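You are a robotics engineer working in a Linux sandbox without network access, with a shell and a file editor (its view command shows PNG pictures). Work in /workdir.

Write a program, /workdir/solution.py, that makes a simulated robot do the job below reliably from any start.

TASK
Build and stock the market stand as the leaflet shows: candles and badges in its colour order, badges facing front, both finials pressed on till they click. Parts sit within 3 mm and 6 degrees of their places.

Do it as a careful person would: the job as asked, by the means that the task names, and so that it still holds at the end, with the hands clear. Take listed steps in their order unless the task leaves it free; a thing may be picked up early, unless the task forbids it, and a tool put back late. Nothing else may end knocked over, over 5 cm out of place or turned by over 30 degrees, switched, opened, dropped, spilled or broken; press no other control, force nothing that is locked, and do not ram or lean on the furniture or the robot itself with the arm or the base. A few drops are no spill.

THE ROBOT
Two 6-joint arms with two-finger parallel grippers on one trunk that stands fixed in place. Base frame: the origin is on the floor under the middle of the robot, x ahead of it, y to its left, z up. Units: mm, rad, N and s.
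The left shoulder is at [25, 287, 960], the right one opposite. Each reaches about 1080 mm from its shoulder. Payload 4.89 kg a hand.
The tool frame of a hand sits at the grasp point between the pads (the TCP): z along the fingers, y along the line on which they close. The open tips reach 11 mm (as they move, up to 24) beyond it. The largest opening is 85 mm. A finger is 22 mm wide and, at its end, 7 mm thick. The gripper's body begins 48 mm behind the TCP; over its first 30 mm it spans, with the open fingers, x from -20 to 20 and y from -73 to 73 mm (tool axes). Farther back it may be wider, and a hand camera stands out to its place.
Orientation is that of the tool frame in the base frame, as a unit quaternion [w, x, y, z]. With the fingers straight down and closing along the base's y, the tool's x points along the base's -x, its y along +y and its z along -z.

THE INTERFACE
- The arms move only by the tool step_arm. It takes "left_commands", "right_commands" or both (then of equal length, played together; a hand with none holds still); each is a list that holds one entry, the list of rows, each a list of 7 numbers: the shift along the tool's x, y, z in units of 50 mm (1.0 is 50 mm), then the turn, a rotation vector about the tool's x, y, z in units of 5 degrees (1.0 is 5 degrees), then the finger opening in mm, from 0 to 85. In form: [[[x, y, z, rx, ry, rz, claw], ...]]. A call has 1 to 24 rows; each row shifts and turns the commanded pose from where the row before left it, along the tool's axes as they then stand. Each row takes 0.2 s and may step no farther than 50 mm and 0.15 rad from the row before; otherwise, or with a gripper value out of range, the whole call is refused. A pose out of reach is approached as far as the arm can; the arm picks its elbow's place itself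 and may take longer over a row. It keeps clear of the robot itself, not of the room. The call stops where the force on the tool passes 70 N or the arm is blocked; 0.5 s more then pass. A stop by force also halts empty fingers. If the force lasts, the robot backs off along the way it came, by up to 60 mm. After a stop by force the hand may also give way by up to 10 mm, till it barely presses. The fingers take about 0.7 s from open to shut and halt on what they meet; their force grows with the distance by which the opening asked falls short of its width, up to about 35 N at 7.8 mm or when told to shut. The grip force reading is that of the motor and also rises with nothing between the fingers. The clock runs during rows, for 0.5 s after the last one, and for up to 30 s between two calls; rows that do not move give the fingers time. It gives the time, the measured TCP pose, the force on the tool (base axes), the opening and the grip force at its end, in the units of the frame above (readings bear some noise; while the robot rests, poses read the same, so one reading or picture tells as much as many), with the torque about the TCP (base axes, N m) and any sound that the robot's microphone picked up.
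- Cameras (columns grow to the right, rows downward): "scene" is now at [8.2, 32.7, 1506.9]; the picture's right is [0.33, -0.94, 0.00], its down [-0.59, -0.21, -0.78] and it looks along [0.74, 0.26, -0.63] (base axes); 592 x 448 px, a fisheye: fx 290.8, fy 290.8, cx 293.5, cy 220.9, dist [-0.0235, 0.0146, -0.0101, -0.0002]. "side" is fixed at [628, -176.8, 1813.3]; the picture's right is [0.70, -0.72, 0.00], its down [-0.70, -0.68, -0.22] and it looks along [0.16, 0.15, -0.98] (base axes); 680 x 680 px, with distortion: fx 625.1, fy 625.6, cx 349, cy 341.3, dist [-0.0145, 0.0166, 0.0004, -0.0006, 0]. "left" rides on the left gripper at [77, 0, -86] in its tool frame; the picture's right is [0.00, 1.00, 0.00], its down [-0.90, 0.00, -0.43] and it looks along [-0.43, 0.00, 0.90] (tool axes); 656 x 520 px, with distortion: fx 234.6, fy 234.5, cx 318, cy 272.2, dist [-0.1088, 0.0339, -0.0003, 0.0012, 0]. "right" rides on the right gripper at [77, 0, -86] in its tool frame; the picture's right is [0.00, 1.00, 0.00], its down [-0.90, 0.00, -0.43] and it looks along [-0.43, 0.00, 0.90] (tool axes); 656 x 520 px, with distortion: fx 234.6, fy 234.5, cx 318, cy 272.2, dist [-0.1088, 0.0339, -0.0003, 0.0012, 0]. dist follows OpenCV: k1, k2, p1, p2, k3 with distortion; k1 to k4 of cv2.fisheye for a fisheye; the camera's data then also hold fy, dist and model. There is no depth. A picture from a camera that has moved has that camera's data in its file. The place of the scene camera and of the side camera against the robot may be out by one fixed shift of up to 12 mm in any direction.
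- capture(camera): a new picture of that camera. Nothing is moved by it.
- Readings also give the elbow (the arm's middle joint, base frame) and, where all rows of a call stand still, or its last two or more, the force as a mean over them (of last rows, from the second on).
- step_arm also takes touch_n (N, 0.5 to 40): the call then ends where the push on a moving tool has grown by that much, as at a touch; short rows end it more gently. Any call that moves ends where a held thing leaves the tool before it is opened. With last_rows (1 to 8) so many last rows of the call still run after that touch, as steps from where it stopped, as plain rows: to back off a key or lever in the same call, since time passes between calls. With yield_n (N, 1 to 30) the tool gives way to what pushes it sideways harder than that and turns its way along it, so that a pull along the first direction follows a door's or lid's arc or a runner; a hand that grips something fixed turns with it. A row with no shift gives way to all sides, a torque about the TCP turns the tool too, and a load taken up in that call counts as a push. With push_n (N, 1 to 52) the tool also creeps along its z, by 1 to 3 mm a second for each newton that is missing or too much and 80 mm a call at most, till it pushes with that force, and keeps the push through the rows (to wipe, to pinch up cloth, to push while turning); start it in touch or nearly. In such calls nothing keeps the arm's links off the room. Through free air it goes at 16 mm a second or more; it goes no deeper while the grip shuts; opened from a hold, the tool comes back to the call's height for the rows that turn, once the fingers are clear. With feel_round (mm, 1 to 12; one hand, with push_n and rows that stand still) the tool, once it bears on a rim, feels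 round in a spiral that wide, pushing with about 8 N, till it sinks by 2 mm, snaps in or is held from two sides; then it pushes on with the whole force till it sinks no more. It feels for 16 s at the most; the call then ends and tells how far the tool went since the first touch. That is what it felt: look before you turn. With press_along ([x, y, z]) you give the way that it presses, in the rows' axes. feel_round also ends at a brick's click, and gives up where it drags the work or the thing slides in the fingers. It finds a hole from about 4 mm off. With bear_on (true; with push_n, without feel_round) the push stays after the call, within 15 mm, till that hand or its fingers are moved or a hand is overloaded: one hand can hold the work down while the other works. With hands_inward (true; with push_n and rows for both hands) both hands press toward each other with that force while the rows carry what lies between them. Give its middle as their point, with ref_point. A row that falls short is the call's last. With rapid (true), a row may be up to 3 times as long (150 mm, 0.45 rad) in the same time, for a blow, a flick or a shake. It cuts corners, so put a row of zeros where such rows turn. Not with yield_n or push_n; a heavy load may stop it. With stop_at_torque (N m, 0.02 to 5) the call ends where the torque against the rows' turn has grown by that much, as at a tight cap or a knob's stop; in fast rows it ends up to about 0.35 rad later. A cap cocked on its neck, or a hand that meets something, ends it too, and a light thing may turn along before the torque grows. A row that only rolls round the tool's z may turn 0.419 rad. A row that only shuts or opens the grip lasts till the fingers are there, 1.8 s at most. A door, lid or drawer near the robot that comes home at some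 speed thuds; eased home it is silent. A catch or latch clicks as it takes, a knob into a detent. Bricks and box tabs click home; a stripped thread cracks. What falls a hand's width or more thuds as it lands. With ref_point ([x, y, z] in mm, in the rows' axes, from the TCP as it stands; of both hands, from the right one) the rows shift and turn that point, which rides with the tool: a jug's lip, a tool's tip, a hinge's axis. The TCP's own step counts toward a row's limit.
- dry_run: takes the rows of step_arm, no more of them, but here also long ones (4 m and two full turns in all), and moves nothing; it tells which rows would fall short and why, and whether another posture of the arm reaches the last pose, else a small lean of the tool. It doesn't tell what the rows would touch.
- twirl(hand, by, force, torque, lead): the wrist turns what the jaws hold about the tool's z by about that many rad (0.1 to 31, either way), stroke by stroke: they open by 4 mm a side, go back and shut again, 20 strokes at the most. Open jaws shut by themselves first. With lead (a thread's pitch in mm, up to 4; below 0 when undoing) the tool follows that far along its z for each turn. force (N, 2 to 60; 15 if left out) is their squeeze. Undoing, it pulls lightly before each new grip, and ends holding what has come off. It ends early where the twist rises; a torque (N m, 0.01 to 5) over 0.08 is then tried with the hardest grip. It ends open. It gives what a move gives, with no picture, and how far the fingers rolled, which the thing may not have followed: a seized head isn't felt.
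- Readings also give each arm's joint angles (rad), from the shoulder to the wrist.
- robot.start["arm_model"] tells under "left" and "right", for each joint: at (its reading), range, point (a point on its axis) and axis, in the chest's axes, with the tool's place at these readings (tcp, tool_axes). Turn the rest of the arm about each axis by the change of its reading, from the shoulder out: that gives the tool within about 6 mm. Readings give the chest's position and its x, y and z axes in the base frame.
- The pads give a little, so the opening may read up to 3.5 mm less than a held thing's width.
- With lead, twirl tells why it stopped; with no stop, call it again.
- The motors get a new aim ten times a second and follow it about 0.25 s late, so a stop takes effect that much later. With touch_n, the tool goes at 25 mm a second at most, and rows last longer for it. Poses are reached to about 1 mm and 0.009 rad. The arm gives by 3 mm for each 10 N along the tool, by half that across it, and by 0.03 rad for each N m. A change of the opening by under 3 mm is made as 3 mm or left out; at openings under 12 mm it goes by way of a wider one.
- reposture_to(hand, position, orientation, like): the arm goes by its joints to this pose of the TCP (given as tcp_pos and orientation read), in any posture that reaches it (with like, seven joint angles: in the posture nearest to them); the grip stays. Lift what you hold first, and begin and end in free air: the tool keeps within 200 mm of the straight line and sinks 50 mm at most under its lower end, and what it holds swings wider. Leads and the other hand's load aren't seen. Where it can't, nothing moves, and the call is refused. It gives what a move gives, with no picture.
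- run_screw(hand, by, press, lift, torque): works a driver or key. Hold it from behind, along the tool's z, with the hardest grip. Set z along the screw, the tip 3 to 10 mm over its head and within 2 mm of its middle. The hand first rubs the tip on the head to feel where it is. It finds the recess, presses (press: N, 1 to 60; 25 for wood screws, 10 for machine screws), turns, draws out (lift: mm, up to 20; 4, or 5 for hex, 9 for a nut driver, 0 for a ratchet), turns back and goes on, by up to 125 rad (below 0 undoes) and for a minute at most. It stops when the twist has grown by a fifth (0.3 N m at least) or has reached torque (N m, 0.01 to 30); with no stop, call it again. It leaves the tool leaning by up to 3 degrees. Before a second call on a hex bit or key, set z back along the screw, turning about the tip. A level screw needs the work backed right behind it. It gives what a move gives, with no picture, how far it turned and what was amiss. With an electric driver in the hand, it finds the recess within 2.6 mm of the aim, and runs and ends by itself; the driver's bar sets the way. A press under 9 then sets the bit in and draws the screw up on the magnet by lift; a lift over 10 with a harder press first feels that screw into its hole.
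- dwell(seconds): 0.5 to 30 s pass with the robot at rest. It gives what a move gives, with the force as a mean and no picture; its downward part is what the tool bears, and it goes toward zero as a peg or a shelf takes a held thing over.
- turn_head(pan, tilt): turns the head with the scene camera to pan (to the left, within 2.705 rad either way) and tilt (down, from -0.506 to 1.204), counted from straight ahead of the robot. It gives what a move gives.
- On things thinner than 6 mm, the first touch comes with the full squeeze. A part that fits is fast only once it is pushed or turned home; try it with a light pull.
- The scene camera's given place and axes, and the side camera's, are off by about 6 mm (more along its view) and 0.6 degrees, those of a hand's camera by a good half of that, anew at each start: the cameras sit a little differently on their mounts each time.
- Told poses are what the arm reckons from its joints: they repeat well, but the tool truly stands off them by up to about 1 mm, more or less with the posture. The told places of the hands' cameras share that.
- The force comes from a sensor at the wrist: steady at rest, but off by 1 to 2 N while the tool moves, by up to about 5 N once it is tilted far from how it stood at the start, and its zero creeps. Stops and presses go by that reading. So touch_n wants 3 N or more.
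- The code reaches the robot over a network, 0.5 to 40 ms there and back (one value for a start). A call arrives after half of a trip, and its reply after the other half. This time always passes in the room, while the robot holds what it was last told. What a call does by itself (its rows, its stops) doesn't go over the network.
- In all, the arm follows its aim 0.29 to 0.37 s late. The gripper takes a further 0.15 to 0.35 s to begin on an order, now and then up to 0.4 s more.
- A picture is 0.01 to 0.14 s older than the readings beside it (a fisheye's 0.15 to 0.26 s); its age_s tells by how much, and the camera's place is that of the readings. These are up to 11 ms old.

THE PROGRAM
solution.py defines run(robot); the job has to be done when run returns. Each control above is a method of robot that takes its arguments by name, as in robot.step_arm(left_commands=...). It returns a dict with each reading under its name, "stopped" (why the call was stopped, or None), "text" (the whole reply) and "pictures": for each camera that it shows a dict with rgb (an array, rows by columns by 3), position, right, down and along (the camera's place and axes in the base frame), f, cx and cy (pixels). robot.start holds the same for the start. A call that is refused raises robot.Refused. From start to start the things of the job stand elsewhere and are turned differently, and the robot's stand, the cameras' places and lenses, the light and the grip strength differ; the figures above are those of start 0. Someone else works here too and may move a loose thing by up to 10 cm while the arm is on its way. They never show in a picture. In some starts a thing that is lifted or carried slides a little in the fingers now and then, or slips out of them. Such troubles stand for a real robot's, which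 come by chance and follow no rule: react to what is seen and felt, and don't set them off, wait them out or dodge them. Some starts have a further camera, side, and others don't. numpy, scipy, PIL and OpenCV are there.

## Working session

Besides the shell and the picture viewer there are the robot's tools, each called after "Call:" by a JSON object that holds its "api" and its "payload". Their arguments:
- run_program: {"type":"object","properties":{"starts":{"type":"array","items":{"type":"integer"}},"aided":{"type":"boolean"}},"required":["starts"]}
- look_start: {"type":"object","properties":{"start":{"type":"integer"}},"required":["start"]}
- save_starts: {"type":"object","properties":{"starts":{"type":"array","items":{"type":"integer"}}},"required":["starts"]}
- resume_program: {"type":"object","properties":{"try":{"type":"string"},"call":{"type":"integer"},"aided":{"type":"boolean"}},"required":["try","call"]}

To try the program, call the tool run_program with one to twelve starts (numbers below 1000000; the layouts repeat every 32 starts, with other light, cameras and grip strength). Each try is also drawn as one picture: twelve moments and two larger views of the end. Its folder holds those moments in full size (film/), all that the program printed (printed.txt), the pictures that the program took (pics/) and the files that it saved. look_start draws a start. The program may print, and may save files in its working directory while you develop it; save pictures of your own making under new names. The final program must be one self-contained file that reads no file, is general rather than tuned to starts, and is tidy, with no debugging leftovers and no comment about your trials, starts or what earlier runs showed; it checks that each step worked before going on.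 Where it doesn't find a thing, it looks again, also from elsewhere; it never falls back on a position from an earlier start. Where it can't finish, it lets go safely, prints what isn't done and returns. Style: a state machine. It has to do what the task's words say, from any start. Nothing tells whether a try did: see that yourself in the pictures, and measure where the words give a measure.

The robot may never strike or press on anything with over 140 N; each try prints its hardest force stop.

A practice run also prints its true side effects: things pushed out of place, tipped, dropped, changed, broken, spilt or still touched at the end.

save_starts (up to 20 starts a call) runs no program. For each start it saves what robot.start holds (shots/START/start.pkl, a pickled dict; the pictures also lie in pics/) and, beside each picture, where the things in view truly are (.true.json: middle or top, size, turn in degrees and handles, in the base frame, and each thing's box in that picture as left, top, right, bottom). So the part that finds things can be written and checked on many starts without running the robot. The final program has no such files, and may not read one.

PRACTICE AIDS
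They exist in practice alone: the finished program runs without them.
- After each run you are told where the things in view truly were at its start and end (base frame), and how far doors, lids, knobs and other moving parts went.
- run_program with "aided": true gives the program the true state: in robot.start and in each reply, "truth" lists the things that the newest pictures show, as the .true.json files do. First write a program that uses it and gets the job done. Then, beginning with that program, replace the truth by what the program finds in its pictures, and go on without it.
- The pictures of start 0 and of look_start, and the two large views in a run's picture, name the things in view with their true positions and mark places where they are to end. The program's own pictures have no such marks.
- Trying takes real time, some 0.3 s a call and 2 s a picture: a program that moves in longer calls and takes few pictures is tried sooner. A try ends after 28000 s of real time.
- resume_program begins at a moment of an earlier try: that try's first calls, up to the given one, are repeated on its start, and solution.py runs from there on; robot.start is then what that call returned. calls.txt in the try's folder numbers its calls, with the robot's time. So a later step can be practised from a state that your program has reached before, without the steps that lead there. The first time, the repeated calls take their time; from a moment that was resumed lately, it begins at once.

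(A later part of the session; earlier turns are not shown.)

```bash
cd /workdir; cat src/e_arm.py src/f_plan.py; cat dev/tail.py build.sh dev/cases.py dev/lg.sh dev/calls.py
```

```text
# ---------------------------------------------------------------------------
# The arms
# ---------------------------------------------------------------------------

DOWN = turn(EY, 180)            # the tool with its fingers down and its camera on the robot's side
ARM_LENGTH = 817.0              # upper arm and forearm
WRIST_LINK, TOOL_LENGTH = 100.0, 242.0
MAX_STRETCH = ARM_LENGTH - 9.0
MAX_ROLL = 168.0
PAD_MIDDLE = np.array([0, 0, 12.0])
WRIST_BOX = np.array([[0, 0, 0, 55, 55, 55]], float)


class Trouble(Exception):
    """A step did not work out."""


def tool_pose(position, yaw=0.0, tilt=0.0, cant=0.0):
    """Tilt swings the fingers away from the camera's side; cant swings them along the closing line."""
    return pose(position) @ turn(EZ, yaw) @ turn((cant, -tilt, 0), 1) @ DOWN


def tool_angles(T):
    upright = T @ DOWN
    swing = unit(np.cross(EZ, upright[:3, 2])) * lean_of(upright)
    yaw = yaw_of(turn(swing, -1) @ upright)
    cant, pitch, _ = carry(turn(EZ, -yaw), swing)
    return np.array([yaw, -pitch, cant])


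def way_out(T):
    """The way along which the open fingers leave a part at the tool pose T: as nearly up as may be."""
    up = EZ - T[2, 1] * T[:3, 1]
    return unit(up) if np.linalg.norm(up) > 0.7 else -T[:3, 2]


class Hand:
    """One arm with its gripper and camera."""

    def __init__(self, robot, name):
        self.robot, self.name = robot, name
        self.sign = 1.0 if name == "left" else -1.0
        start, model = robot.start, robot.start["arm_model"][name]
        points = np.array(model["point"], float)
        self.shoulder = points[0] + start["chest position"]
        self.offset = float((points[5] - points[0]) @ np.array(model["axis"][1]))
        u, _, vt = np.linalg.svd(np.array(model["tool_axes"], float).T)
        self.told_mount = inverse(pose(start[name + "_tcp_pos"], u @ vt)) @ camera_pose(start["pictures"][name])
        self.mount, self.gain = self.told_mount.copy(), np.ones(3, np.float32)
        self.claw, self.load, self.skew, self.sounds = 85.0, None, np.eye(4), ""
        self.note(start)

    def note(self, reply):
        w, x, y, z = reply[self.name + "_orientation"]
        self.tool = pose(reply[self.name + "_tcp_pos"], Rotation.from_quat([x, y, z, w]).as_matrix()) @ self.skew
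        self.force = np.array(reply[self.name + "_force"], float)
        self.opening = float(reply[self.name + "_opening"])
        self.stopped = reply.get("stopped")
        self.sounds += reply.get("heard") or ""

    def posture(self, T):
        """Stretch of the arm, roll of the last joint, and the places of the wrist's joints, for tool poses."""
        x, z = T[..., :3, 0], T[..., :3, 2]
        wrist = T[..., :3, 3] - TOOL_LENGTH * z
        dx, dy = wrist[..., 0] - self.shoulder[0], wrist[..., 1] - self.shoulder[1]
        heading = np.arctan2(dy, dx) - np.arcsin(np.clip(self.offset / np.hypot(dx, dy), -1, 1))
        across = np.stack([-np.sin(heading), np.cos(heading), 0 * heading], -1)
        link = unit(np.cross(z, across))
        knuckle = wrist - WRIST_LINK * link
        forearm_end = knuckle - self.offset * across
        roll = np.degrees(np.arctan2((np.cross(link, x) * z).sum(-1), -(link * x).sum(-1)))
        return np.linalg.norm(forearm_end - self.shoulder, axis=-1), roll, (knuckle, forearm_end)

    def strain(self, T):
        """How awkward tool poses are for the arm; endless where it cannot reach them."""
        stretch, roll, _ = self.posture(T)
        cost = (np.maximum(stretch - 750, 0) / 45) ** 2 + (np.maximum(np.abs(roll) - 135, 0) / 25) ** 2
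        return np.where((stretch <= MAX_STRETCH) & (np.abs(roll) <= MAX_ROLL), cost + (roll / 250) ** 2, np.inf)

    def within_reach(self, T):
        """The pose, drawn level toward the shoulder as far as is needed to reach it."""
        for _ in range(8):
            excess = self.posture(T)[0] - MAX_STRETCH
            if excess <= 0:
                break
            T = pose(unit((self.shoulder - T[:3, 3]) * (1, 1, 0)) * (excess + 1.0)) @ T
        return T

    def solids(self, T, opening):
        wrist = [(pose(point), WRIST_BOX) for point in self.posture(T)[2]]
        return [(T, np.vstack([finger_boxes(opening), HAND_BODY]))] + wrist

    def line(self, A, B, step=45.0):
        """Poses from A to B, turning the way round that the last joint allows."""
        first, last = tool_angles(A), tool_angles(B)
        wanted = self.posture(B)[1] - self.posture(A)[1]
        change = last - first
        change[0] -= 360 * np.round((change[0] - wanted) / 360)
        count = int(max(1, np.ceil(distance(A, B) / step), np.ceil(np.abs(change).sum() / 8.0)))
        poses = [tool_pose(A[:3, 3] + s * (B[:3, 3] - A[:3, 3]), *(first + s * change))
                 for s in np.arange(1, count + 1) / count]
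        return [self.within_reach(T) for T in poses[:-1]] + [B]

    def follow(self, poses, **options):
        """Go through the poses; False where the move was stopped."""
        rows, last = [], self.tool
        for T in poses:
            twist = twist_between(last, T)
            count = int(max(1, np.ceil(np.linalg.norm(twist[:3]) / 49), np.ceil(np.linalg.norm(twist[3:]) / 0.145)))
            for i in range(count):
                along = spin(twist[3:] * i / count).T @ twist[:3]
                rows.append([*along / count / 50, *np.degrees(twist[3:]) / count / 5])
            last = T
        for chunk in np.array_split(np.array(rows), -(-len(rows) // 24)):
            self.send(chunk, **options)
            if self.stopped:
                return False
        return True

    def send(self, rows, **options):
        commands = [[[float(v) for v in row] + [float(self.claw)] for row in rows]]
        self.note(self.robot.step_arm(**{self.name + "_commands": commands}, **options))
        if self.load and self.opening < 1.0:
            self.let_go()
            raise Trouble("the part slipped out of the fingers")

    def go(self, T, step=45.0, **options):
        return self.follow(self.line(self.tool, T, step), **options)

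    def glide(self, offset, step=45.0, **options):
        """Shift the tool without turning it."""
        count = int(np.ceil(max(np.linalg.norm(offset), 0.1) / step))
        return self.follow([pose(np.array(offset) * (i + 1) / count) @ self.tool for i in range(count)], **options)

    def rise(self, height, step=45.0, **options):
        return self.glide((self.within_reach(shift(z=height) @ self.tool) - self.tool)[:3, 3], step, **options)

    def press(self, force, **options):
        """Push straight down."""
        self.send(np.zeros((3, 6)), push_n=force, press_along=[float(v) for v in -self.tool[2, :3]], **options)

    def grip(self, opening):
        self.claw = opening
        self.send(np.zeros((1, 6)))

    def take(self, thing, held):
        """From now on the thing rides with the tool, at the pose held, and slides about the pads if at all."""
        closing = np.abs(held[1, :3])
        thing.lay(held, np.r_[1.5 - 1.1 * closing, 0.4 + 1.6 * closing])
        self.load, thing.holder, thing.home = thing, self, held
        thing.pivot = carry(inverse(held), PAD_MIDDLE)

    def let_go(self):
        self.load.lay(self.load.world())
        self.load = None

    def look(self):
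        return View(self, self.robot.capture(camera=self.name)["pictures"][self.name], self.opening)

    def trust(self, view):
        """Take the tool to be where a fitted view, just taken, has it."""
        self.skew = inverse(view.told_tool) @ view.tool
        self.tool = view.tool


# ---------------------------------------------------------------------------
# Planning: clearance, grips and routes
# ---------------------------------------------------------------------------

FAR = 30.0                      # wider gaps count as this wide
TABLE = (shift(z=TABLE_Z), np.array([[1000, 0, -50, 480, 900, 50]], float))
TILTS = (-20, -10, 0, 8, 16, 24, 32, 40, 48)
PAD_WIDTH = 22.0


def box_set(solids):
    """Middles, axes and half sizes, in the base frame, of all the boxes of some solids."""
    return (np.vstack([carry(T, boxes[:, :3]) for T, boxes in solids]),
            np.vstack([np.broadcast_to(T[:3, :3].T, (len(boxes), 3, 3)) for T, boxes in solids]),
            np.vstack([boxes[:, 3:] for _, boxes in solids]))


def obstacles_of(things, table=True):
    return box_set([TABLE] * table + [thing.solid() for thing in things])


def gaps(solids, obstacles):
    """For each box of the obstacles, the gap to the nearest box of the solids; below 0 where they overlap."""
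    (middle_a, axes_a, half_a), (middle_b, axes_b, half_b) = box_set(solids), obstacles
    apart = middle_b[None] - middle_a[:, None]
    outside = np.maximum(np.abs(np.einsum("jkl,ijl->ijk", axes_b, apart)) - half_b, 0)
    i, j = np.nonzero(np.linalg.norm(outside, axis=2) - np.linalg.norm(half_a, axis=1)[:, None] < FAR)
    crossed = np.cross(axes_a[i][:, :, None], axes_b[j][:, None]).reshape(-1, 9, 3)
    ways = unit(np.concatenate([axes_a[i], axes_b[j], crossed + 1e-6 * EZ], 1))
    room = (np.abs(ways @ apart[i, j, :, None]) - np.abs(ways @ axes_a[i].transpose(0, 2, 1)) @ half_a[i, :, None]
            - np.abs(ways @ axes_b[j].transpose(0, 2, 1)) @ half_b[j, :, None])
    result = np.full(len(middle_b), FAR)
    np.minimum.at(result, j, room.max((1, 2), initial=-np.inf))
    return result


class Grip:
    """The tool's pose in a part's axes, the width between the pads, and what speaks against it."""

    def __init__(self, T, width, cost, slack):
        self.pose, self.width, self.opening, self.cost = T, width, width + slack, cost

    def squared(self, held):
        """A part's pose in the tool once the pads have squared and centred it."""
        swing = pose(axes=spin(np.cross(held[:3, :3] @ self.pose[:3, 1], EY)))
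        square = pose(PAD_MIDDLE) @ swing @ pose(-PAD_MIDDLE) @ held
        return shift(y=-(square @ self.pose)[1, 3]) @ square


class Handling:
    """How a kind of part is held and seated.

    A hold is a pose in the part's axes, at the lowest height of the finger tips, with the height
    over it where the pads should bear, and a cost. The part looks the same after each of its
    turns. It enters its seat by depth, and the hand is clear of it once it has risen by clear.
    """

    def __init__(self, kind, holds, width, turns, depth, clear, slack=9.0):
        self.kind, self.depth, self.clear = kind, depth, clear
        self.turns = np.array([turn(EZ, 360.0 * i / turns) for i in range(turns)])
        self.grips, body = [], box_set([(np.eye(4), SHAPES[kind].boxes)])
        for (hold, bearing, cost), tilt, flip in itertools.product(holds, TILTS, (0, 180) if turns == 1 else (0,)):
            T = hold @ turn(EZ, flip) @ self.over_hold(width, bearing, tilt)
            if gaps([(T, HAND_BODY)], body).min() > 3:
                self.grips.append(Grip(T, width, cost + ((tilt - 8) / (24 if tilt > 8 else 18)) ** 2, slack))

    @staticmethod
    def over_hold(width, bearing, tilt):
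        """The tool's pose over a hold, with the pads' lowest corner level with it and their middle over it."""
        t, tip = np.radians(max(abs(tilt), 0.01)), finger_reach(width)
        behind = bearing * np.tan(t)
        ahead = min(bearing / np.tan(t), PAD_WIDTH / np.cos(t) - behind)
        along = (behind - ahead) / 2 - tip * np.sin(t) + PAD_WIDTH / 2 * np.cos(t)
        return tool_pose((np.sign(tilt) * along, 0, tip * np.cos(t) + PAD_WIDTH / 2 * np.sin(t)), 0, tilt)

    def strains(self, hand, T, grip):
        """The tool's poses for a grip on each turn of a part at T, and their strain there and on the way up."""
        tools = T @ self.turns @ grip
        return tools, np.maximum(hand.strain(tools), hand.strain(shift(z=self.clear) @ tools))


def holds_along(floor, bearing):
    return [(shift(x, 0, floor), bearing, (x / 45) ** 2) for x in (0, -25, 25, -50, 50, -75, 75)]


HANDLING = {handling.kind: handling for handling in (
    Handling("base", [(shift(x, 0, 15.5) @ turn(EZ, 90), 2.5, 0) for x in (-140, 140)], 20, 1, 0, 25, slack=3.0),
    Handling("side", [(shift(10, 0, 42), 15, 0), (shift(30, 0, 56), 15, 0.8), (shift(-24, 0, 22), 15, 1.2)],
             9, 1, 12, 66),
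    Handling("candle shelf", holds_along(1.5, 6), 54, 2, 16, 35),
    Handling("badge shelf", holds_along(1.5, 6), 54, 2, 16, 35),
    Handling("badge", [(shift(0, -2, 21), 9, 0)], 6, 1, 9, 45),
    Handling("candle", [(shift(z=55), 12, 0)], 22, 24, 48, 60),
    Handling("post", [(shift(z=60), 13, 0), (shift(z=68), 9, 0.5)], 14, 24, 11, 72),
    Handling("sign", holds_along(14, 11), 16, 2, 46, 58),
    Handling("finial", [(shift(z=2.5), 5.5, 0)], 20, 24, 9, 30),
)}


def crowding(hand, tool, opening, obstacles):
    """A cost for what stands near the hand at a pose; endless where it would touch."""
    gap = gaps(hand.solids(tool, opening), obstacles)
    return ((np.maximum(8 - gap, 0) / 5) ** 2).sum() if gap.min() > 0.5 else np.inf


def roomiest(hand, tools, costs, opening, obstacles):
    """The cost and the index of the best of some tool poses, with their crowding counted in."""
    best = (np.inf, 0)
    for i in np.argsort(costs):
        if costs[i] >= best[0]:
            break
        best = min(best, (costs[i] + crowding(hand, tools[i], opening, obstacles), i))
    return best


class Plan:
    """Which hand takes a part with which grip, and with which of its turns it takes and seats it."""

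    def __init__(self, cost, part, hand, grip, pick_turn=np.eye(4), seat_turn=np.eye(4)):
        self.cost, self.part, self.hand, self.grip = cost, part, hand, grip
        self.pick_turn, self.seat_turn, self.clear = pick_turn, seat_turn, HANDLING[part.kind].clear


def plan_move(part, start, seat, grips, hands, things):
    """The best plan that brings a part from the pose start to the pose seat with one of the grips, or None."""
    handling, options, best = HANDLING[part.kind], [], None
    poses = np.array([grip.pose for grip in grips])[:, None]
    for hand in hands:
        ends = [handling.strains(hand, T, poses) for T in (start, seat)]
        least = np.array([grip.cost for grip in grips]) + sum(strains.min(1) for _, strains in ends)
        options += [(least[i], hand, grips[i], [(tools[i], strains[i]) for tools, strains in ends])
                    for i in np.nonzero(np.isfinite(least))[0]]
    obstacles = obstacles_of([thing for thing in things if thing is not part])
    for least, hand, grip, ends in sorted(options, key=lambda option: option[0]):
        if least >= (best.cost if best else np.inf):
            break
        (cost_a, a), (cost_b, b) = [roomiest(hand, *end, grip.opening, obstacles) for end in ends]
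        if grip.cost + cost_a + cost_b < (best.cost if best else np.inf):
            best = Plan(grip.cost + cost_a + cost_b, part, hand, grip, handling.turns[a], handling.turns[b])
    return best


def plan_press(part, hands, things):
    """The hand and the pose with which the shut fingers rest on top of a part."""
    boxes = part.shape.boxes
    top = max(boxes[:, :3] + boxes[:, 3:] * EZ, key=lambda point: point[2])
    yaws, tilts = np.array(list(itertools.product(range(-180, 180, 15), range(0, 40, 5)))).T
    tools = np.array([tool_pose(carry(part.world(), top), yaw, tilt) @ shift(z=-finger_reach(0))
                      for yaw, tilt in zip(yaws, tilts)])
    obstacles = obstacles_of([thing for thing in things if thing is not part])
    options = [(*roomiest(hand, tools, hand.strain(shift(z=12) @ tools) + (tilts / 6) ** 2, 0, obstacles), hand)
               for hand in hands]
    cost, i, hand = min(options, key=lambda option: option[0])
    if cost == np.inf:
        raise Trouble("no hand reaches the top of the part")
    return hand, tools[i]


def effort(bases, demands, hands, things):
    """For each of some poses of the base, what it costs to bring the demanded parts to their places on it."""
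    total = np.zeros(len(bases))
    for part, place in demands:
        handling, least = HANDLING[part.kind], np.full(len(bases), 8.0)
        obstacles = obstacles_of([thing for thing in things if thing is not part])
        for hand, grip in itertools.product(hands, handling.grips):
            pick = roomiest(hand, *handling.strains(hand, part.world(), grip.pose), grip.opening, obstacles)[0]
            if np.isfinite(pick):
                seat = handling.strains(hand, (bases @ place)[:, None], grip.pose)[1].min(1)
                least = np.minimum(least, grip.cost + pick + seat)
        total += least + least ** 2 / 3
    return total


def slide_path(A, B):
    """Poses of a thing that slides on the table from A to B."""
    change = (yaw_of(B) - yaw_of(A) + 180) % 360 - 180
    steps = np.linspace(0, 1, 2 + int(distance(A, B) / 10 + abs(change) / 3))
    return np.array([pose(s * (B[:3, 3] - A[:3, 3])) @ A @ turn(EZ, s * change) for s in steps])


def plan_slide(base, demands, hands, things, room_at):
    """A plan and a goal for drawing the base to where the work is easiest; None where it is best left."""
    here, handling = base.world(), HANDLING["base"]
    rim = np.c_[base.shape.rows[:, :3], np.ones(len(base.shape.rows))][::3]

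    def room(poses):
        return room_at((poses @ rim.T).transpose(0, 2, 1)).min(1)

    moves = np.array(list(itertools.product(range(-240, 41, 20), range(-140, 141, 20), range(-120, 121, 10))), float)
    goals = np.array([shift(x, y) @ here @ turn(EZ, yaw) for x, y, yaw in moves])
    moves, goals = moves[room(goals) > 6], goals[room(goals) > 6]
    efforts = effort(np.r_[[here], goals], demands, hands, things)
    best, least = None, efforts[0]
    costs = (efforts[1:] + np.maximum(24 - room(goals), 0) / 12
             + 2.0 + np.hypot(*moves[:, :2].T) / 120 + np.abs(moves[:, 2]) / 50)
    obstacles = obstacles_of([thing for thing in things if base not in thing.lineage()])
    for i in np.argsort(costs):
        if costs[i] >= least:
            break
        path = slide_path(here, goals[i])
        squeeze = (np.maximum(4 - room(path).min(), 0) / 8) ** 2
        for hand, grip in itertools.product(hands, handling.grips):
            cost = grip.cost + costs[i] + squeeze + handling.strains(hand, path[:, None], grip.pose)[1].max()
            if cost < least:
                cost += max(crowding(hand, T @ grip.pose, grip.opening, obstacles) for T in path[::2])
                if cost < least:
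                    best, least = (Plan(cost, base, hand, grip), goals[i]), cost
    return best


def is_clear(hand, T, obstacles):
    """Whether the hand and its load keep well clear of the obstacles with the tool at T."""
    load = [(T @ hand.load.pose, hand.load.shape.boxes)] if hand.load else []
    return gaps(hand.solids(T, max(hand.opening, hand.claw)) + load, obstacles).min() > 16


def route(hand, goal, things):
    """Poses up, across and down to the goal, as low as keeps the hand and its load well clear."""
    obstacles = obstacles_of([thing for thing in things if thing is not hand.load])
    for z in np.arange(max(hand.tool[2, 3], goal[2, 3]), 1200, 15):
        up, over = hand.within_reach(at_height(hand.tool, z)), hand.within_reach(at_height(goal, z))
        if all(is_clear(hand, T, obstacles) for T in [over, up] + hand.line(up, over, 15)):
            return up, over, goal
    raise Trouble("there is no free way for the hand")


def top_of(things):
    return max(carry(thing.world(), thing.shape.corners)[:, 2].max() for thing in things)


def likeliest_spot(misses):
    """Where to try a part next, as an offset from where its seat seems to be, after it missed at these."""
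    spots = level_grid((-4, 4.1), (-4, 4.1), 0.25, 0.0)[..., :2]
    far = (spots ** 2).sum(-1)
    belief = np.exp(-far / 1.3) + 0.08 * np.exp(-far / 6.0)
    for miss in misses:
        belief *= 1 - 0.9 * np.exp(-(((spots - miss) ** 2).sum(-1) / 0.5) ** 2)
    return spots.reshape(-1, 2)[cv2.GaussianBlur(belief, (0, 0), 2.0).argmax()]




# ---- dev harness ----
import pickle, os, time, traceback, glob
np.set_printoptions(suppress=True, precision=1, linewidth=250)
LOG = []
CLOCK = {'calls': 0, 't': 0.0, 'pics': 0}
def log(*a, quiet=False):
    LOG.append(f"[{CLOCK['calls']} {CLOCK['t']:.0f}s p{CLOCK['pics']}] " + ' '.join(str(x) for x in a).replace('np.float64', ''))
    if OFFLINE: print(LOG[-1]) if not quiet or OFFLINE > 1 else None
    else:
        with open('log.txt', 'a') as f: f.write(('. ' if quiet else '') + LOG[-1] + '\n')
def tw(A, B):
    t = twist_between(A, B); return np.r_[t[:3], np.degrees(t[3:])]
def extra(text):
    return ' | '.join(l for l in text.split('\n') if not l.startswith(('t:', 'left_', 'right_', 'chest', 'head', 'left joints allow', 'right joints allow')) and 'as much as was asked' not in l)
def keep(view, free, things): pass
OFFLINE = 0
class Recorder:
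    def __init__(s, robot, past=None, upto=0):
        s.robot, s.past, s.upto, s.i = robot, past, upto, 0
        s.Refused = getattr(robot, 'Refused', RuntimeError)
        s.start = past[0] if past else robot.start
        s.file = open('record.pkl', 'wb') if robot else None
        s.dump(s.start)
    def dump(s, x):
        if s.file: pickle.dump(pack(x), s.file); s.file.flush()
    def __getattr__(s, name):
        def call(**k):
            replay = s.past and s.i + 1 < len(s.past) and (CLOCK['calls'] < s.upto or not s.robot)
            if replay:
                s.i += 1; r = s.past[s.i]
                if r['call'] != name: raise SystemError(f"replay wants {name}, has {r['call']} at {CLOCK}")
                r = unpack(r)
            elif not s.robot: raise SystemError('end of record')
            else:
                r = dict(getattr(s.robot, name)(**k)); r['call'] = name; r['args'] = k
            s.dump(r)
            CLOCK['pics'] += name == 'capture'; CLOCK['calls'] += 1
            CLOCK['t'] = r.get('t', CLOCK['t'])
            if name != 'capture' and extra(r['text']): log('>', extra(r['text']))
            return r
        return call
def pack(r):
    r = dict(r); r['pictures'] = {k: dict(p, rgb=p['rgb'] if isinstance(p['rgb'], bytes) else cv2.imencode('.png', np.asarray(p['rgb']), [16, 1])[1].tobytes()) for k, p in r.get('pictures', {}).items()}
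    return r
def unpack(r):
    r = dict(r); r['pictures'] = {k: dict(p, rgb=cv2.imdecode(np.frombuffer(p['rgb'], np.uint8), 1)) for k, p in r.get('pictures', {}).items()}
    return r
def load_record(name):
    out = []
    with open(glob.glob(f'/workdir/runs/{name}/record.pkl')[0], 'rb') as f:
        try:
            while True: out.append(pickle.load(f))
        except EOFError: pass
    out[0] = unpack(out[0])
    return out
RESUME = None
def run(robot):
    t0 = time.time()
    r = Recorder(robot, load_record(RESUME[0]), RESUME[1]) if RESUME else Recorder(robot)
    try: Job(r).run()
    except Exception: log(traceback.format_exc()); print(traceback.format_exc()[-400:])
    print(CLOCK, round(time.time() - t0), round(time.process_time()))
#!/bin/bash
# build.sh [final | RUN CALL]
cd /workdir
if [ "$1" = final ]; then cat src/*.py | grep -v '#dev$' > solution.py
else cat src/*.py dev/tail.py > solution.py
  [ -n "$1" ] && sed -i "s/^RESUME = None/RESUME = ('$1', $2)/" solution.py
fi
python -m py_compile solution.py
# replay a run with its own solution.py; save every fit's inputs as plain data
import sys,pickle,os,copy
def make(run):
    G={'__name__':'sol'}; exec(compile(open(f'/workdir/runs/{run}/solution.py').read(),'sol','exec'),G)
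    G['OFFLINE']=1; G['log']=lambda *a,**k:None; G['print']=lambda *a,**k:None
    out=[]; fit=G['fit']; V=G['View']; init=V.__init__
    def vinit(s,*a): init(s,*a); s.call=G['CLOCK']['calls']
    V.__init__=vinit
    rec=G['Recorder'](None,G['load_record'](run)); job=G['Job'](rec)
    def spy(views,free,others,*a,**k):
        allt=list(dict.fromkeys([*others,*free]))
        st=sys._getframe(1); names=[]
        while st: names.append(st.f_code.co_name); st=st.f_back
        c=dict(call=G['CLOCK']['calls'],who=names[:3],args=a,kw=k,step=str(job.step),
          things=[(t.kind,t.colour,t.pose.copy(),allt.index(t.parent) if t.parent else None,t.holder.name if t.holder else None,t.pivot.copy()) for t in allt],
          free={allt.index(t):v for t,v in free.items()},part=allt.index(job.plan.part) if job.plan and job.plan.part in allt else None,
          views=[(v.call,v.hand.name,v.opening,v.wobble.copy()) for v in views],
          hands={h.name:(h.mount.copy(),h.gain.copy(),h.tool.copy()) for h in job.hands})
        r=fit(views,free,others,*a,**k); c['after']=[t.pose.copy() for t in allt]; out.append(c); return r
    G['fit']=spy
    try: job.run()
    except SystemError as e: print(e)
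    pickle.dump(out,open(f'/workdir/runs/{run}/cases.pkl','wb'))
if __name__=='__main__':
    for r in sys.argv[1:]: make(r)
#!/bin/bash
# lg.sh RUN FROM TO : compact log by call number
awk -v a=${2:-0} -v b=${3:-99999} '/^\[/{n=substr($1,2)+0} !/^\. /{ if(n>=a&&n<=b) print}' /workdir/runs/$1/log.txt | sed 's/ p[0-9]*\]/]/; s/  */ /g; s/\[ /[/g; s/ \]/]/g; s/-0\. /0 /g; s/\. / /g; s/\.\]/]/g; s/-0\]/0]/g; s/; the commanded pose.*//' | cut -c1-190
# calls.py RUN FROM TO
exec(open('/workdir/dev/lib.py').read()); exec(open('/workdir/dev/tail.py').read())
rec=load_record(sys.argv[1])
for i in range(int(sys.argv[2]),min(int(sys.argv[3])+1,len(rec))):
    r=rec[i]
    if r['call']=='capture': print(i,'capture'); continue
    h='left' if 'left_commands' in r['args'] else 'right'
    rows=r['args'].get(h+'_commands',[[]])[0]
    print(i,f"{r['t']:.1f}",h[0],len(rows),{k:v for k,v in r['args'].items() if k in('touch_n','push_n','yield_n')},r[h+'_tcp_pos'],'F',r[h+'_force'],'T',r[h+'_torque'],r[h+'_opening'],r[h+'_grip_force'],extra(r['text'])[:60],'STOP' if r['stopped'] else '')
```

```bash
cd /workdir; cat dev/lib.py; ls runs | tail -30; ls runs/010_start100 runs/010_start101; nproc; free -g; df -h . | tail -1
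```

```text
import glob,pickle,sys,os,json,time
def source(skip=()): return ''.join(open(f).read() for f in sorted(glob.glob('/workdir/src/*.py')) if os.path.basename(f)[0] not in skip)
exec(compile(source(),'src','exec'))
np.set_printoptions(suppress=True,precision=2,linewidth=200)
class FakeRobot:
    def __init__(s,n): s.start=pickle.load(open(f'/workdir/shots/{n%32}/start.pkl','rb'))
def truth(n):
    th={}
    for f in glob.glob(f'/workdir/shots/{n%32}/pics/*.true.json'):
        for t in json.load(open(f))['things']: th[(t['name'],tuple(t['centre']))]=t
    return [th[k] for k in sorted(th)]
def draw(v,things,k=2,allt=None):
    im=cv2.resize(np.clip(v.rgb[:,:,::-1],0,255).astype(np.uint8),None,fx=k,fy=k,interpolation=cv2.INTER_CUBIC)
    for m in matches_of([v],things,allt or things,2):
        e,w,loc=m.errors()
        for p,ee in zip(v.lens(loc),e):
            c=(0,255,0) if abs(ee)<.5 else (0,200,255) if abs(ee)<1.2 else (0,0,255)
            cv2.circle(im,tuple(np.round(((p+.5)*k-.5)*8).astype(int)),7,c,-1,cv2.LINE_AA,3)
    return im
def grid(ims,c,name='/workdir/v/a.png'):
    ims=list(ims)
    while len(ims)%c: ims.append(ims[0]*0)
    cv2.imwrite(name,np.vstack([np.hstack(ims[i:i+c]) for i in range(0,len(ims),c)]))
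def P(x,y,z,yaw=0): return shift(x,y,z)@turn(EZ,yaw)
class R0:
    def __init__(s,st): s.start=st
SURV=[1,5,6,9,12,15,17,21,26,27,28,30]
def survey(n):
    st,sh=pickle.load(open(f'/workdir/runs/007_start{n}/shots.pkl','rb')); r=R0(st)
    H={k:Hand(r,k) for k in('left','right')}
    return H,[View(H[s['cam']],s,s['opening']) for s in sh]
KIND={'stall stand base':('base','wood'),'badge shelf':('badge shelf','teal'),'candle shelf':('candle shelf','pink'),'stall sign':('sign','cream')}
def true_things(n):
    out={}
    for t in truth(n):
        if t['name'] in KIND:
            k,c=KIND[t['name']]; x,y,z=t['centre']; T=P(x,y,z-t['size'][2]/2,t['yaw'])
            if k=='base': T=T@shift(0,1,0)
            out[k]=Thing(k,c,T); out[k].tilt=t['tilt']
    c=np.array([t['centre'] for t in truth(n) if t['name']=='stall candle']); yaw=[t['yaw'] for t in truth(n) if t['name']=='stall candle'][0]
    out['tray']=Thing('tray','wood',P(*c.mean(0)[:2],740,yaw)@shift(0,55,0))
    return out

exec(open('/workdir/dev/tail.py').read()); OFFLINE=1
_REC={}
def record(run):
    if run not in _REC: _REC[run]=load_record(run)
    return _REC[run]
def cases(run):
    if not os.path.exists(f'/workdir/runs/{run}/cases.pkl'): os.system(f'python /workdir/dev/cases.py {run}')
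    return pickle.load(open(f'/workdir/runs/{run}/cases.pkl','rb'))
class Case:
    def __init__(s,run,c,after=False):
        if isinstance(c,int): c=[x for x in cases(run) if x['call']==c][0]
        rec=record(run); s.c=c; s.hands={n:Hand(R0(rec[0]),n) for n in('left','right')}
        for n,(m,g,t) in c['hands'].items(): h=s.hands[n]; h.mount,h.gain,h.tool=m.copy(),g.copy(),t.copy()
        s.things=[Thing(k,col,(c['after'][i] if after else T).copy()) for i,(k,col,T,*_) in enumerate(c['things'])]
        for t,(_,_,_,p,h,pv) in zip(s.things,c['things']): t.parent=None if p is None else s.things[p]; t.holder=s.hands.get(h); t.pivot=pv
        s.free={s.things[i]:v for i,v in c['free'].items()}; s.part=None if c['part'] is None else s.things[c['part']]
        s.views=[]
        for call,n,op,w in c['views']:
            v=View(s.hands[n],unpack(rec[call])['pictures'][n],op); v.wobble=w.copy(); s.views.append(v)
        s.view=s.views[-1]; s.base=s.things[0]
    def fit(s): fit(s.views,s.free,s.things,*s.c['args'],**s.c['kw']); return s
def crop(v,things,allt,point,r=80,k=4,dots=True):
    u=v.pixels(np.array([point]))[0]; im=draw(v,things if dots else [],k,allt)
    x,y=np.clip(u[0],r,656-r)*k,np.clip(u[1],r,520-r)*k
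    return im[int(y-r*k):int(y-r*k)+2*r*k,int(x-r*k):int(x-r*k)+2*r*k]
007_start17
007_start21
007_start26
007_start27
007_start28
007_start30
007_start5
007_start6
007_start9
008_start0
008_start17
008_start26
009_start0
009_start12
009_start17
009_start26
009_start5
009_start9
010_start100
010_start101
010_start102
010_start103
010_start104
010_start105
010_start106
010_start107
010_start108
010_start109
010_start110
010_start111
runs/010_start100:
calls.txt
film.png
log.txt
printed.txt
solution.py

runs/010_start101:
calls.txt
film.png
log.txt
printed.txt
record.pkl
solution.py
2
               total        used        free      shared  buff/cache   available
Mem:               3           0           3           0           0           3
Swap:              0           0           0
/dev/vda        252G  2.2G   79G   3% /
```

View /workdir/start0/pics/000_side.png

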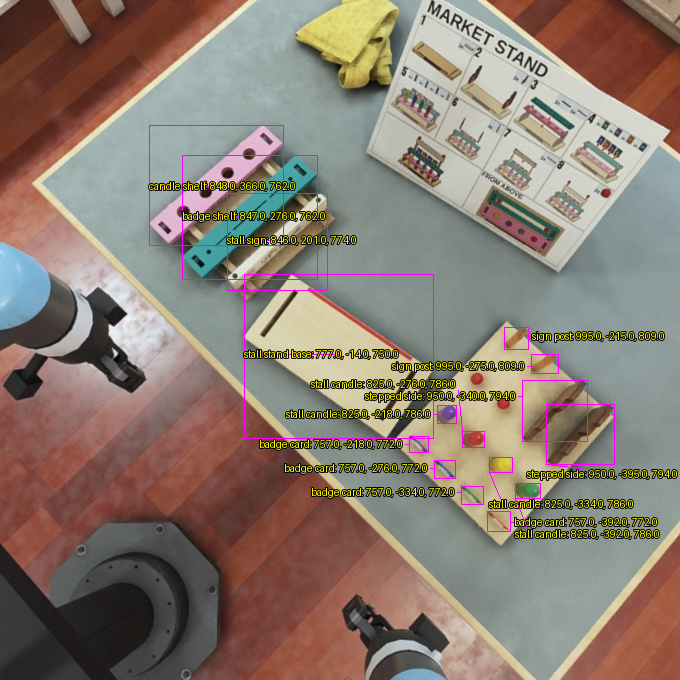

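```bash
cd /workdir; bash dev/lg.sh 010_start100 0 420 | cut -c1-170
```

```text
[15 14s] find base 0.77 [809.6 -5.4 740] 22.3 0.0 0.92
[15 14s] find tray 0.76 [869.6 -312 740] -89.7 0.0 0.58
[15 14s] find leaflet 0.97 [1141.8 48.1 739.9] -109.3 0.1 0.94
[20 25s] calibrate [810.2 -4.3 740] 22.58 [0.87, 0.68, 0.82, 0.59, 0.99, 0.45, 0.99, 0.57, 0.97, 0.67, 0.94]
[20 25s] badge ['purple', 'blue', 'green', 'orange'] 0.22
[20 25s] candle ['purple', 'red', 'yellow', 'green'] 0.37
[20 25s] finial 1.0 [-29.7 30.3 16]
[20 25s] finial 1.0 [-101.6 43.1 16]
[36 47s] calibrate [809.7 -5.1 740] 22.36 [0.88, 0.76, 1.0, 0.99, 0.97, 0.93, 0.93, 0.99, 0.99, 0.98, 0.91]
[36 47s] find candle shelf 0.75 [846.2 379.4 756.2] 1.3 0.2 0.99
[36 47s] find badge shelf 0.8 [903 295 756.7] 3.8 0.2 0.96
[36 47s] find sign 0.54 [736.8 213.5 753.4] -6.7 7.1 0.99
[36 47s] leads 0.16 0.41 ['blue', 'orange', 'purple', 'green'] ['yellow', 'purple', 'green', 'red']
[36 47s] slide to [789.7 -85.1 740] -8 left 12.0
[45 66s] grasp 19.9 [-1.4 -0.2 -0.2] [0 0.5 -0.2]
[46 69s] > stopped in row 11 (left hand): the held thing left the tool
[46 69s] slid stopped in row 11 (left hand): the held thing left the tool
[51 76s] again base [801.9 -20 740] 16.6 [3.4 26.1 0 0 0 10] 1 1.0
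[51 76s] slide to [801.9 -20 740] -43 right 11.8
[62 94s] grasp 19.9 [-2.8 -1.2 0.2] [-0.2 -0.1 1.5]
[63 98s] > stopped in row 16 (right hand): the held thing left the tool
[63 98s] slid stopped in row 16 (right hand): the held thing left the tool
[68 105s] again base [806.7 -8.9 740] -15.7 [-1.7 13.2 0 0 0 12.1] 1 0.99
[68 105s] slide to [766.7 -8.9 740] -66 right 10.6
[77 116s] grasp 19.9 [-0.2 0.6 0.2] [0.4 -0.1 0.5]
[78 120s] > stopped in row 17 (right hand): the held thing left the tool
[78 120s] slid stopped in row 17 (right hand): the held thing left the tool
[84 127s] again base [790.5 2.2 740] -41.7 [-0.8 16.6 0 0 0 9.6] 1 0.91
[84 127s] == brown side right [0 24 0] 0.6
[93 140s] grasp 8.8 [-0.1 0.2 0.1] [0.4 -0.2 -0.2]
[98 149s] sight part [0.5 -0.3 -1 0 0.2 0.1] (67, 68) root [0.3 0.4 0] 0.93
[102 155s] sink 9 [0.8 -0.3 -1.6] TOUCH [-0.4 -0.4 0.9]
[103 155s] sight part [0.3 0.1 1.6 0.1 -1.8 0] (68, 70) root [0.4 0.1 0.1] 0.88
[103 155s] settle [1.3 -0.1 -0.1 0.3 -1.9 0.2]
[106 159s] verify [0.1 -0.2 -0.3 0.1 0 0.1] (135, 136) 0.99
[106 159s] == brown side right [0 16 0] 0.1
[116 172s] grasp 8.8 [-0.1 0 0.1] [0.3 0.1 -0.2]
[121 179s] sight part [0.6 -0.4 -2.2 0 0.1 0] (69, 70) root [0.3 0.5 0.1] 0.83
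[124 182s] sight part [0.4 0 0 0 -1 0] (69, 74) root [-0.1 0 0.1] 0.95
[127 187s] sink 9 [0.8 0 -1.7] [-1.9 -2.9 6.7]
[128 187s] sight part [-0.3 0 1.2 0 -0.2 0] (71, 74) root [0 -0.3 0] 0.94
[128 187s] settle [0.7 0 -0.4 0.1 -0.7 0.1]
[131 191s] verify [0.1 -0.1 -0.3 -0.1 0 0.1] (124, 130) 1.0
[131 191s] == pink candle shelf left [0 8 0] 0.0
[143 209s] grasp 53.9 [0.6 -0.5 0.4] [-0.2 0.4 -0.1]
[148 216s] sight part [-0.2 0.7 0.3 0.1 0.1 0] (122, 142) root [-0.3 -0.1 0] 0.94
[151 218s] sight part [0 0 -0.1 0 0 0] (122, 142) root [-0.2 0.3 0.1] 0.99
[155 225s] sink 9 [-0.1 0.4 0.5] TOUCH [-0.1 0.5 -0.2]
[156 225s] sight part [-0.1 0 0 0 0 0] (136, 142) root [-0.1 0.1 0] 0.94
[156 225s] settle [-0.2 0.1 0.4 0.3 -0.2 0]
[159 228s] verify [-0.3 0.4 0.1 -0.1 -0.2 0] (272, 274) 0.89
[159 228s] == teal badge shelf left [0 8 0] 0.0
[168 240s] grasp 53.9 [-0.7 -0.6 -0.5] [-0.9 0.1 -0.3]
[173 246s] sight part [0.1 0.7 -0.2 -0.1 0 -0.2] (164, 176) root [0.1 0.4 -0.2] 0.97
[175 252s] sink 9 [0.3 -0.1 0.9] TOUCH [-0.7 0.4 0.8]
[176 252s] sight part [0 0 0 0 0 0] (164, 176) root [0.5 -0.1 -0.1] 0.95
[176 252s] settle [0.5 0 0.7 0.2 -0.1 0.2]
[179 254s] verify [-0.4 0.2 0.5 0 0 -0.1] (306, 310) 1.0
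[179 254s] == blue badge right [0 8 0] 0.8
[191 273s] grasp 5.6 [0.7 0.2 0] [-0.6 0.2 -0.2]
[196 280s] sight part [1.1 -0.1 0.5 0.3 -0.8 0.4] (63, 63) root [0 -0.1 0.1] 0.92
[200 286s] sink 9 [0.8 0.5 1.7] TOUCH [-0.9 0.2 1.1]
[201 288s] sink 16 [0.7 0.7 1.6] [-1.1 0 14.2]
[202 288s] sight part [-0.4 -0.3 -0.5 -0.1 0.5 -0.4] (56, 59) root [-0.1 -0.2 -0.1] 0.94
[202 288s] settle [0.3 0.5 1 0.3 0.1 -0.1]
[205 291s] verify [0 -0.2 0 -0.5 -0.2 -0.8] (65, 76) 0.55
[205 291s] == orange badge right [0 0 0] 1.5
[215 304s] grasp 5.6 [0.9 -0.2 0.2] [-0.2 0 -0.4]
[220 312s] sight part [0.4 -0.5 0.3 -0.1 -0.5 0.2] (69, 69) root [0 0.3 -0.1] 0.92
[224 316s] sight part [-0.8 0 -0.3 -0.1 0.4 0.1] (42, 42) root [0.1 0 0] 0.92
[227 320s] sink 9 [-0.3 0.1 1] TOUCH [-0.7 1.1 1.7]
[228 320s] sight part [0.3 0.2 0.1 0.3 0.1 -0.1] (42, 42) root [-0.1 0.1 0] 0.83
[228 320s] settle [0 0.5 0.9 0.5 0.3 -0.2]
[231 324s] verify [-0.2 -1.1 8 0.6 -0.6 -5.4] (31, 67) 0.91
[239 340s] on top left [-15 0 0] [0.3 -0.1 7.9] [-0.1 -0.8 -0.1]
[240 341s] press 8 [-0.1 -0.3 9.5] [-1.4 0.1 9]
[243 344s] verify [-0.1 -1 7.9 5.8 -0.5 -3.1] (40, 66) 0.38
[247 349s] on top left [-15 0 0] [0.7 0.2 7.3] [0 0 0.7]
[248 351s] press 8 [0.2 0.1 9.5] [-0.8 0 8.9]
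[251 354s] verify [0 -1.2 7.9 5.9 -0.6 -3.2] (40, 65) 0.36
[251 354s] == purple badge right [0 0 0] 2.1
[262 371s] grasp 5.6 [2 -0.6 0.1] [-0.4 0.2 -0.6]
[267 378s] sight part [-0.3 -0.5 -0.5 0 0.6 0.4] (68, 68) root [0.5 -0.1 -0.1] 0.87
[272 382s] sight part [0.3 0.1 0.4 0.2 -0.5 -0.1] (51, 54) root [-0.2 0.1 0] 0.86
[276 387s] sink 9 [-0.2 0.5 5.8] TOUCH [-1.2 0.6 2.1]
[277 387s] sight part [0.2 -0.1 0 -0.1 0 0] (28, 29) root [0.3 -0.2 -0.1] 0.86
[277 387s] gauge -3.3 [-0.1 0.2 9] (28, 29)
[280 391s] sink 9 [0.5 -0.3 9] TOUCH [-1.2 0.9 1.4]
[282 394s] sink 9 [-0.9 -0.7 8.9] TOUCH [-0.8 1.1 0.8]
[285 398s] sink 9 [-0.3 0.7 9.1] TOUCH [-1.1 0.4 1.2]
[287 401s] sink 9 [0.6 0.8 9.3] TOUCH [-1.3 0.8 0.9]
[290 404s] sink 9 [-0.3 -0.9 9.1] TOUCH [-1.2 -0.3 0.6]
[291 404s] sight part [0.2 -0.1 -0.1 -0.1 0 0.1] (27, 27) root [0.2 -0.5 -0.1] 0.84
[291 404s] gauge -0.1 [0.2 -0.1 9] (26, 26)
[294 408s] sink 9 [-0.4 -0.7 9.3] TOUCH [-0.3 0.5 0.2]
[296 411s] sink 9 [0 -0.7 9.3] TOUCH [-1.5 0.9 -0.2]
[300 416s] sink 9 [-1.7 0.9 9.2] TOUCH [-1.3 -0.2 1.4]
[303 420s] sink 9 [1.4 -0.7 9.4] TOUCH [-0.5 0.3 1.5]
[306 423s] sink 9 [-1.5 -0.3 9.1] TOUCH [-0.5 -0.2 0.6]
[307 423s] sight part [0.1 -0.1 -0.1 0 -0.1 0.1] (24, 24) root [-0.4 -0.2 0.2] 0.83
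[307 423s] gauge -0.0 [-0.9 -0.1 9] (24, 24)
[309 426s] sink 9 [-0.6 -0.6 9.1] TOUCH [-0.4 1.3 1.1]
[312 430s] sink 9 [0.2 0.7 9] TOUCH [-1.2 -0.1 0.8]
[315 434s] sink 9 [0.1 -0.5 9] TOUCH [-0.4 0.3 0.4]
[318 438s] sink 9 [-0.2 -0.6 9.1] TOUCH [-0.7 0.7 1]
[321 442s] sink 9 [0.3 -0.7 9] TOUCH [1.2 2.2 2]
[322 442s] sight part [-0.2 0 -0.1 0.2 -0.3 0] (26, 27) root [-0.1 0 0] 0.84
[322 442s] gauge -0.1 [-0.2 -0.3 9] (28, 28)
[322 442s] TROUBLE insert the part does not go in
[326 447s] again base [790.7 1.9 740] -41.7 [-0.4 0 0 0 0 0.2] 1 0.87
[329 450s] sight part [-0.7 0.3 -0.7 0.2 0.5 0] (62, 64) root [0.2 0.1 -0.1] 0.78
[333 454s] sight part [-0.6 -0.1 0.3 -0.2 0.1 0] (59, 61) root [0.2 0 0] 0.86
[337 459s] sink 9 [-0.5 0.6 7.4] TOUCH [-2.1 0 2.5]
[338 459s] sight part [1.7 0.2 0.2 0.1 -0.9 0] (26, 26) root [-0.1 0.3 0] 0.81
[338 459s] gauge -1.8 [0.9 0.5 9] (24, 24)
[341 463s] sink 9 [0.2 0.2 9] TOUCH [-0.7 0.3 1.6]
[344 467s] sink 9 [-0.9 -0.1 9.2] TOUCH [-0.3 0.4 1.5]
[347 471s] sink 9 [0.4 -0.7 9.1] TOUCH [-2.2 2 1.6]
[350 475s] sink 9 [-0.4 0.9 9.3] TOUCH [-0.2 0.5 1.4]
[353 479s] sink 9 [-0.7 -0.8 9.2] TOUCH [-0.4 0.5 0.5]
[354 479s] sight part [0.4 0.1 -0.2 0.2 -0.3 0.1] (25, 25) root [-0.5 -0.5 -0.1] 0.79
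[354 479s] gauge 0.0 [0.6 0.4 9] (24, 24)
[356 482s] sink 9 [-0.5 -0.1 8.9] TOUCH [-0.2 0.7 1.6]
[359 486s] sink 9 [0.5 -0.2 9.2] TOUCH [0.7 2.1 0.2]
[362 490s] sink 9 [-0.1 0.1 9.5] TOUCH [1.9 3.4 1.4]
[364 492s] sink 9 [0 -0.4 9.3] TOUCH [1.5 1.8 -0.1]
[367 496s] sink 9 [-0.8 0.6 9.3] TOUCH [-0.7 0.9 0]
[368 496s] sight part [-0.3 0.1 -0.1 0.2 -0.4 0] (27, 27) root [-0.6 -0.1 0.1] 0.8
[368 496s] gauge 0.2 [-0.1 0.5 9] (28, 28)
[371 500s] sink 9 [-0.8 0.1 8.9] TOUCH [0.4 0.6 1.1]
[374 504s] sink 9 [-0.3 0.1 9.1] TOUCH [1.7 3 1.6]
[377 508s] sink 9 [-0.5 -0.3 9.4] TOUCH [2.5 1.2 1.1]
[380 512s] sink 9 [-0.1 -0.6 9.7] TOUCH [1.5 3.9 0.7]
[383 516s] sink 9 [0.3 0.8 9.2] TOUCH [-1 0.7 0.3]
[384 516s] sight part [-0.1 0 -0.1 0.1 -0.3 0] (30, 30) root [0 0.3 -0.1] 0.8
[384 516s] gauge 0.0 [-0.3 0.6 9] (31, 31)
[384 516s] TROUBLE insert the part does not go in
[388 521s] again base [790.4 2.3 740] -41.7 [0.2 0 0 0 0 0.3] 1 0.92
[391 525s] sight part [-1.5 0 -1.3 -0.2 0.6 0] (64, 64) root [0.1 -0.3 -0.2] 0.78
[396 530s] sight part [-0.3 -0.3 0.1 -0.4 0.1 0] (60, 65) root [-0.1 0.2 0.1] 0.88
[400 534s] sink 9 [-0.5 0.9 16.1] TOUCH [-1.1 0.5 2.3]
[401 534s] sight part [0.7 -0.1 0.4 -0.2 -1.6 -0.1] (61, 64) root [0.2 0.3 0] 0.88
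[401 534s] gauge 7.2 [-0.2 0.4 16.2] (61, 64)
[404 538s] sink 9 [0.9 0.2 16.4] TOUCH [-2.1 1.2 2.7]
[407 541s] sink 9 [-0.1 -0.4 16.1] TOUCH [0.5 1.4 3]
[410 545s] sink 9 [-0.5 -0.7 15.9] TOUCH [0.2 0.4 2.8]
[414 549s] sink 9 [-1.6 0.9 16] TOUCH [-1.6 -1 3.3]
[417 553s] sink 9 [1.2 0 16.1] TOUCH [-0.6 1.7 2.5]
[418 553s] sight part [1 0.4 -0.2 0.5 -1.4 0] (59, 65) root [1.5 -0.1 -0.2] 0.86
[418 553s] gauge 6.4 [0.1 0.4 15.4] (59, 65)
```

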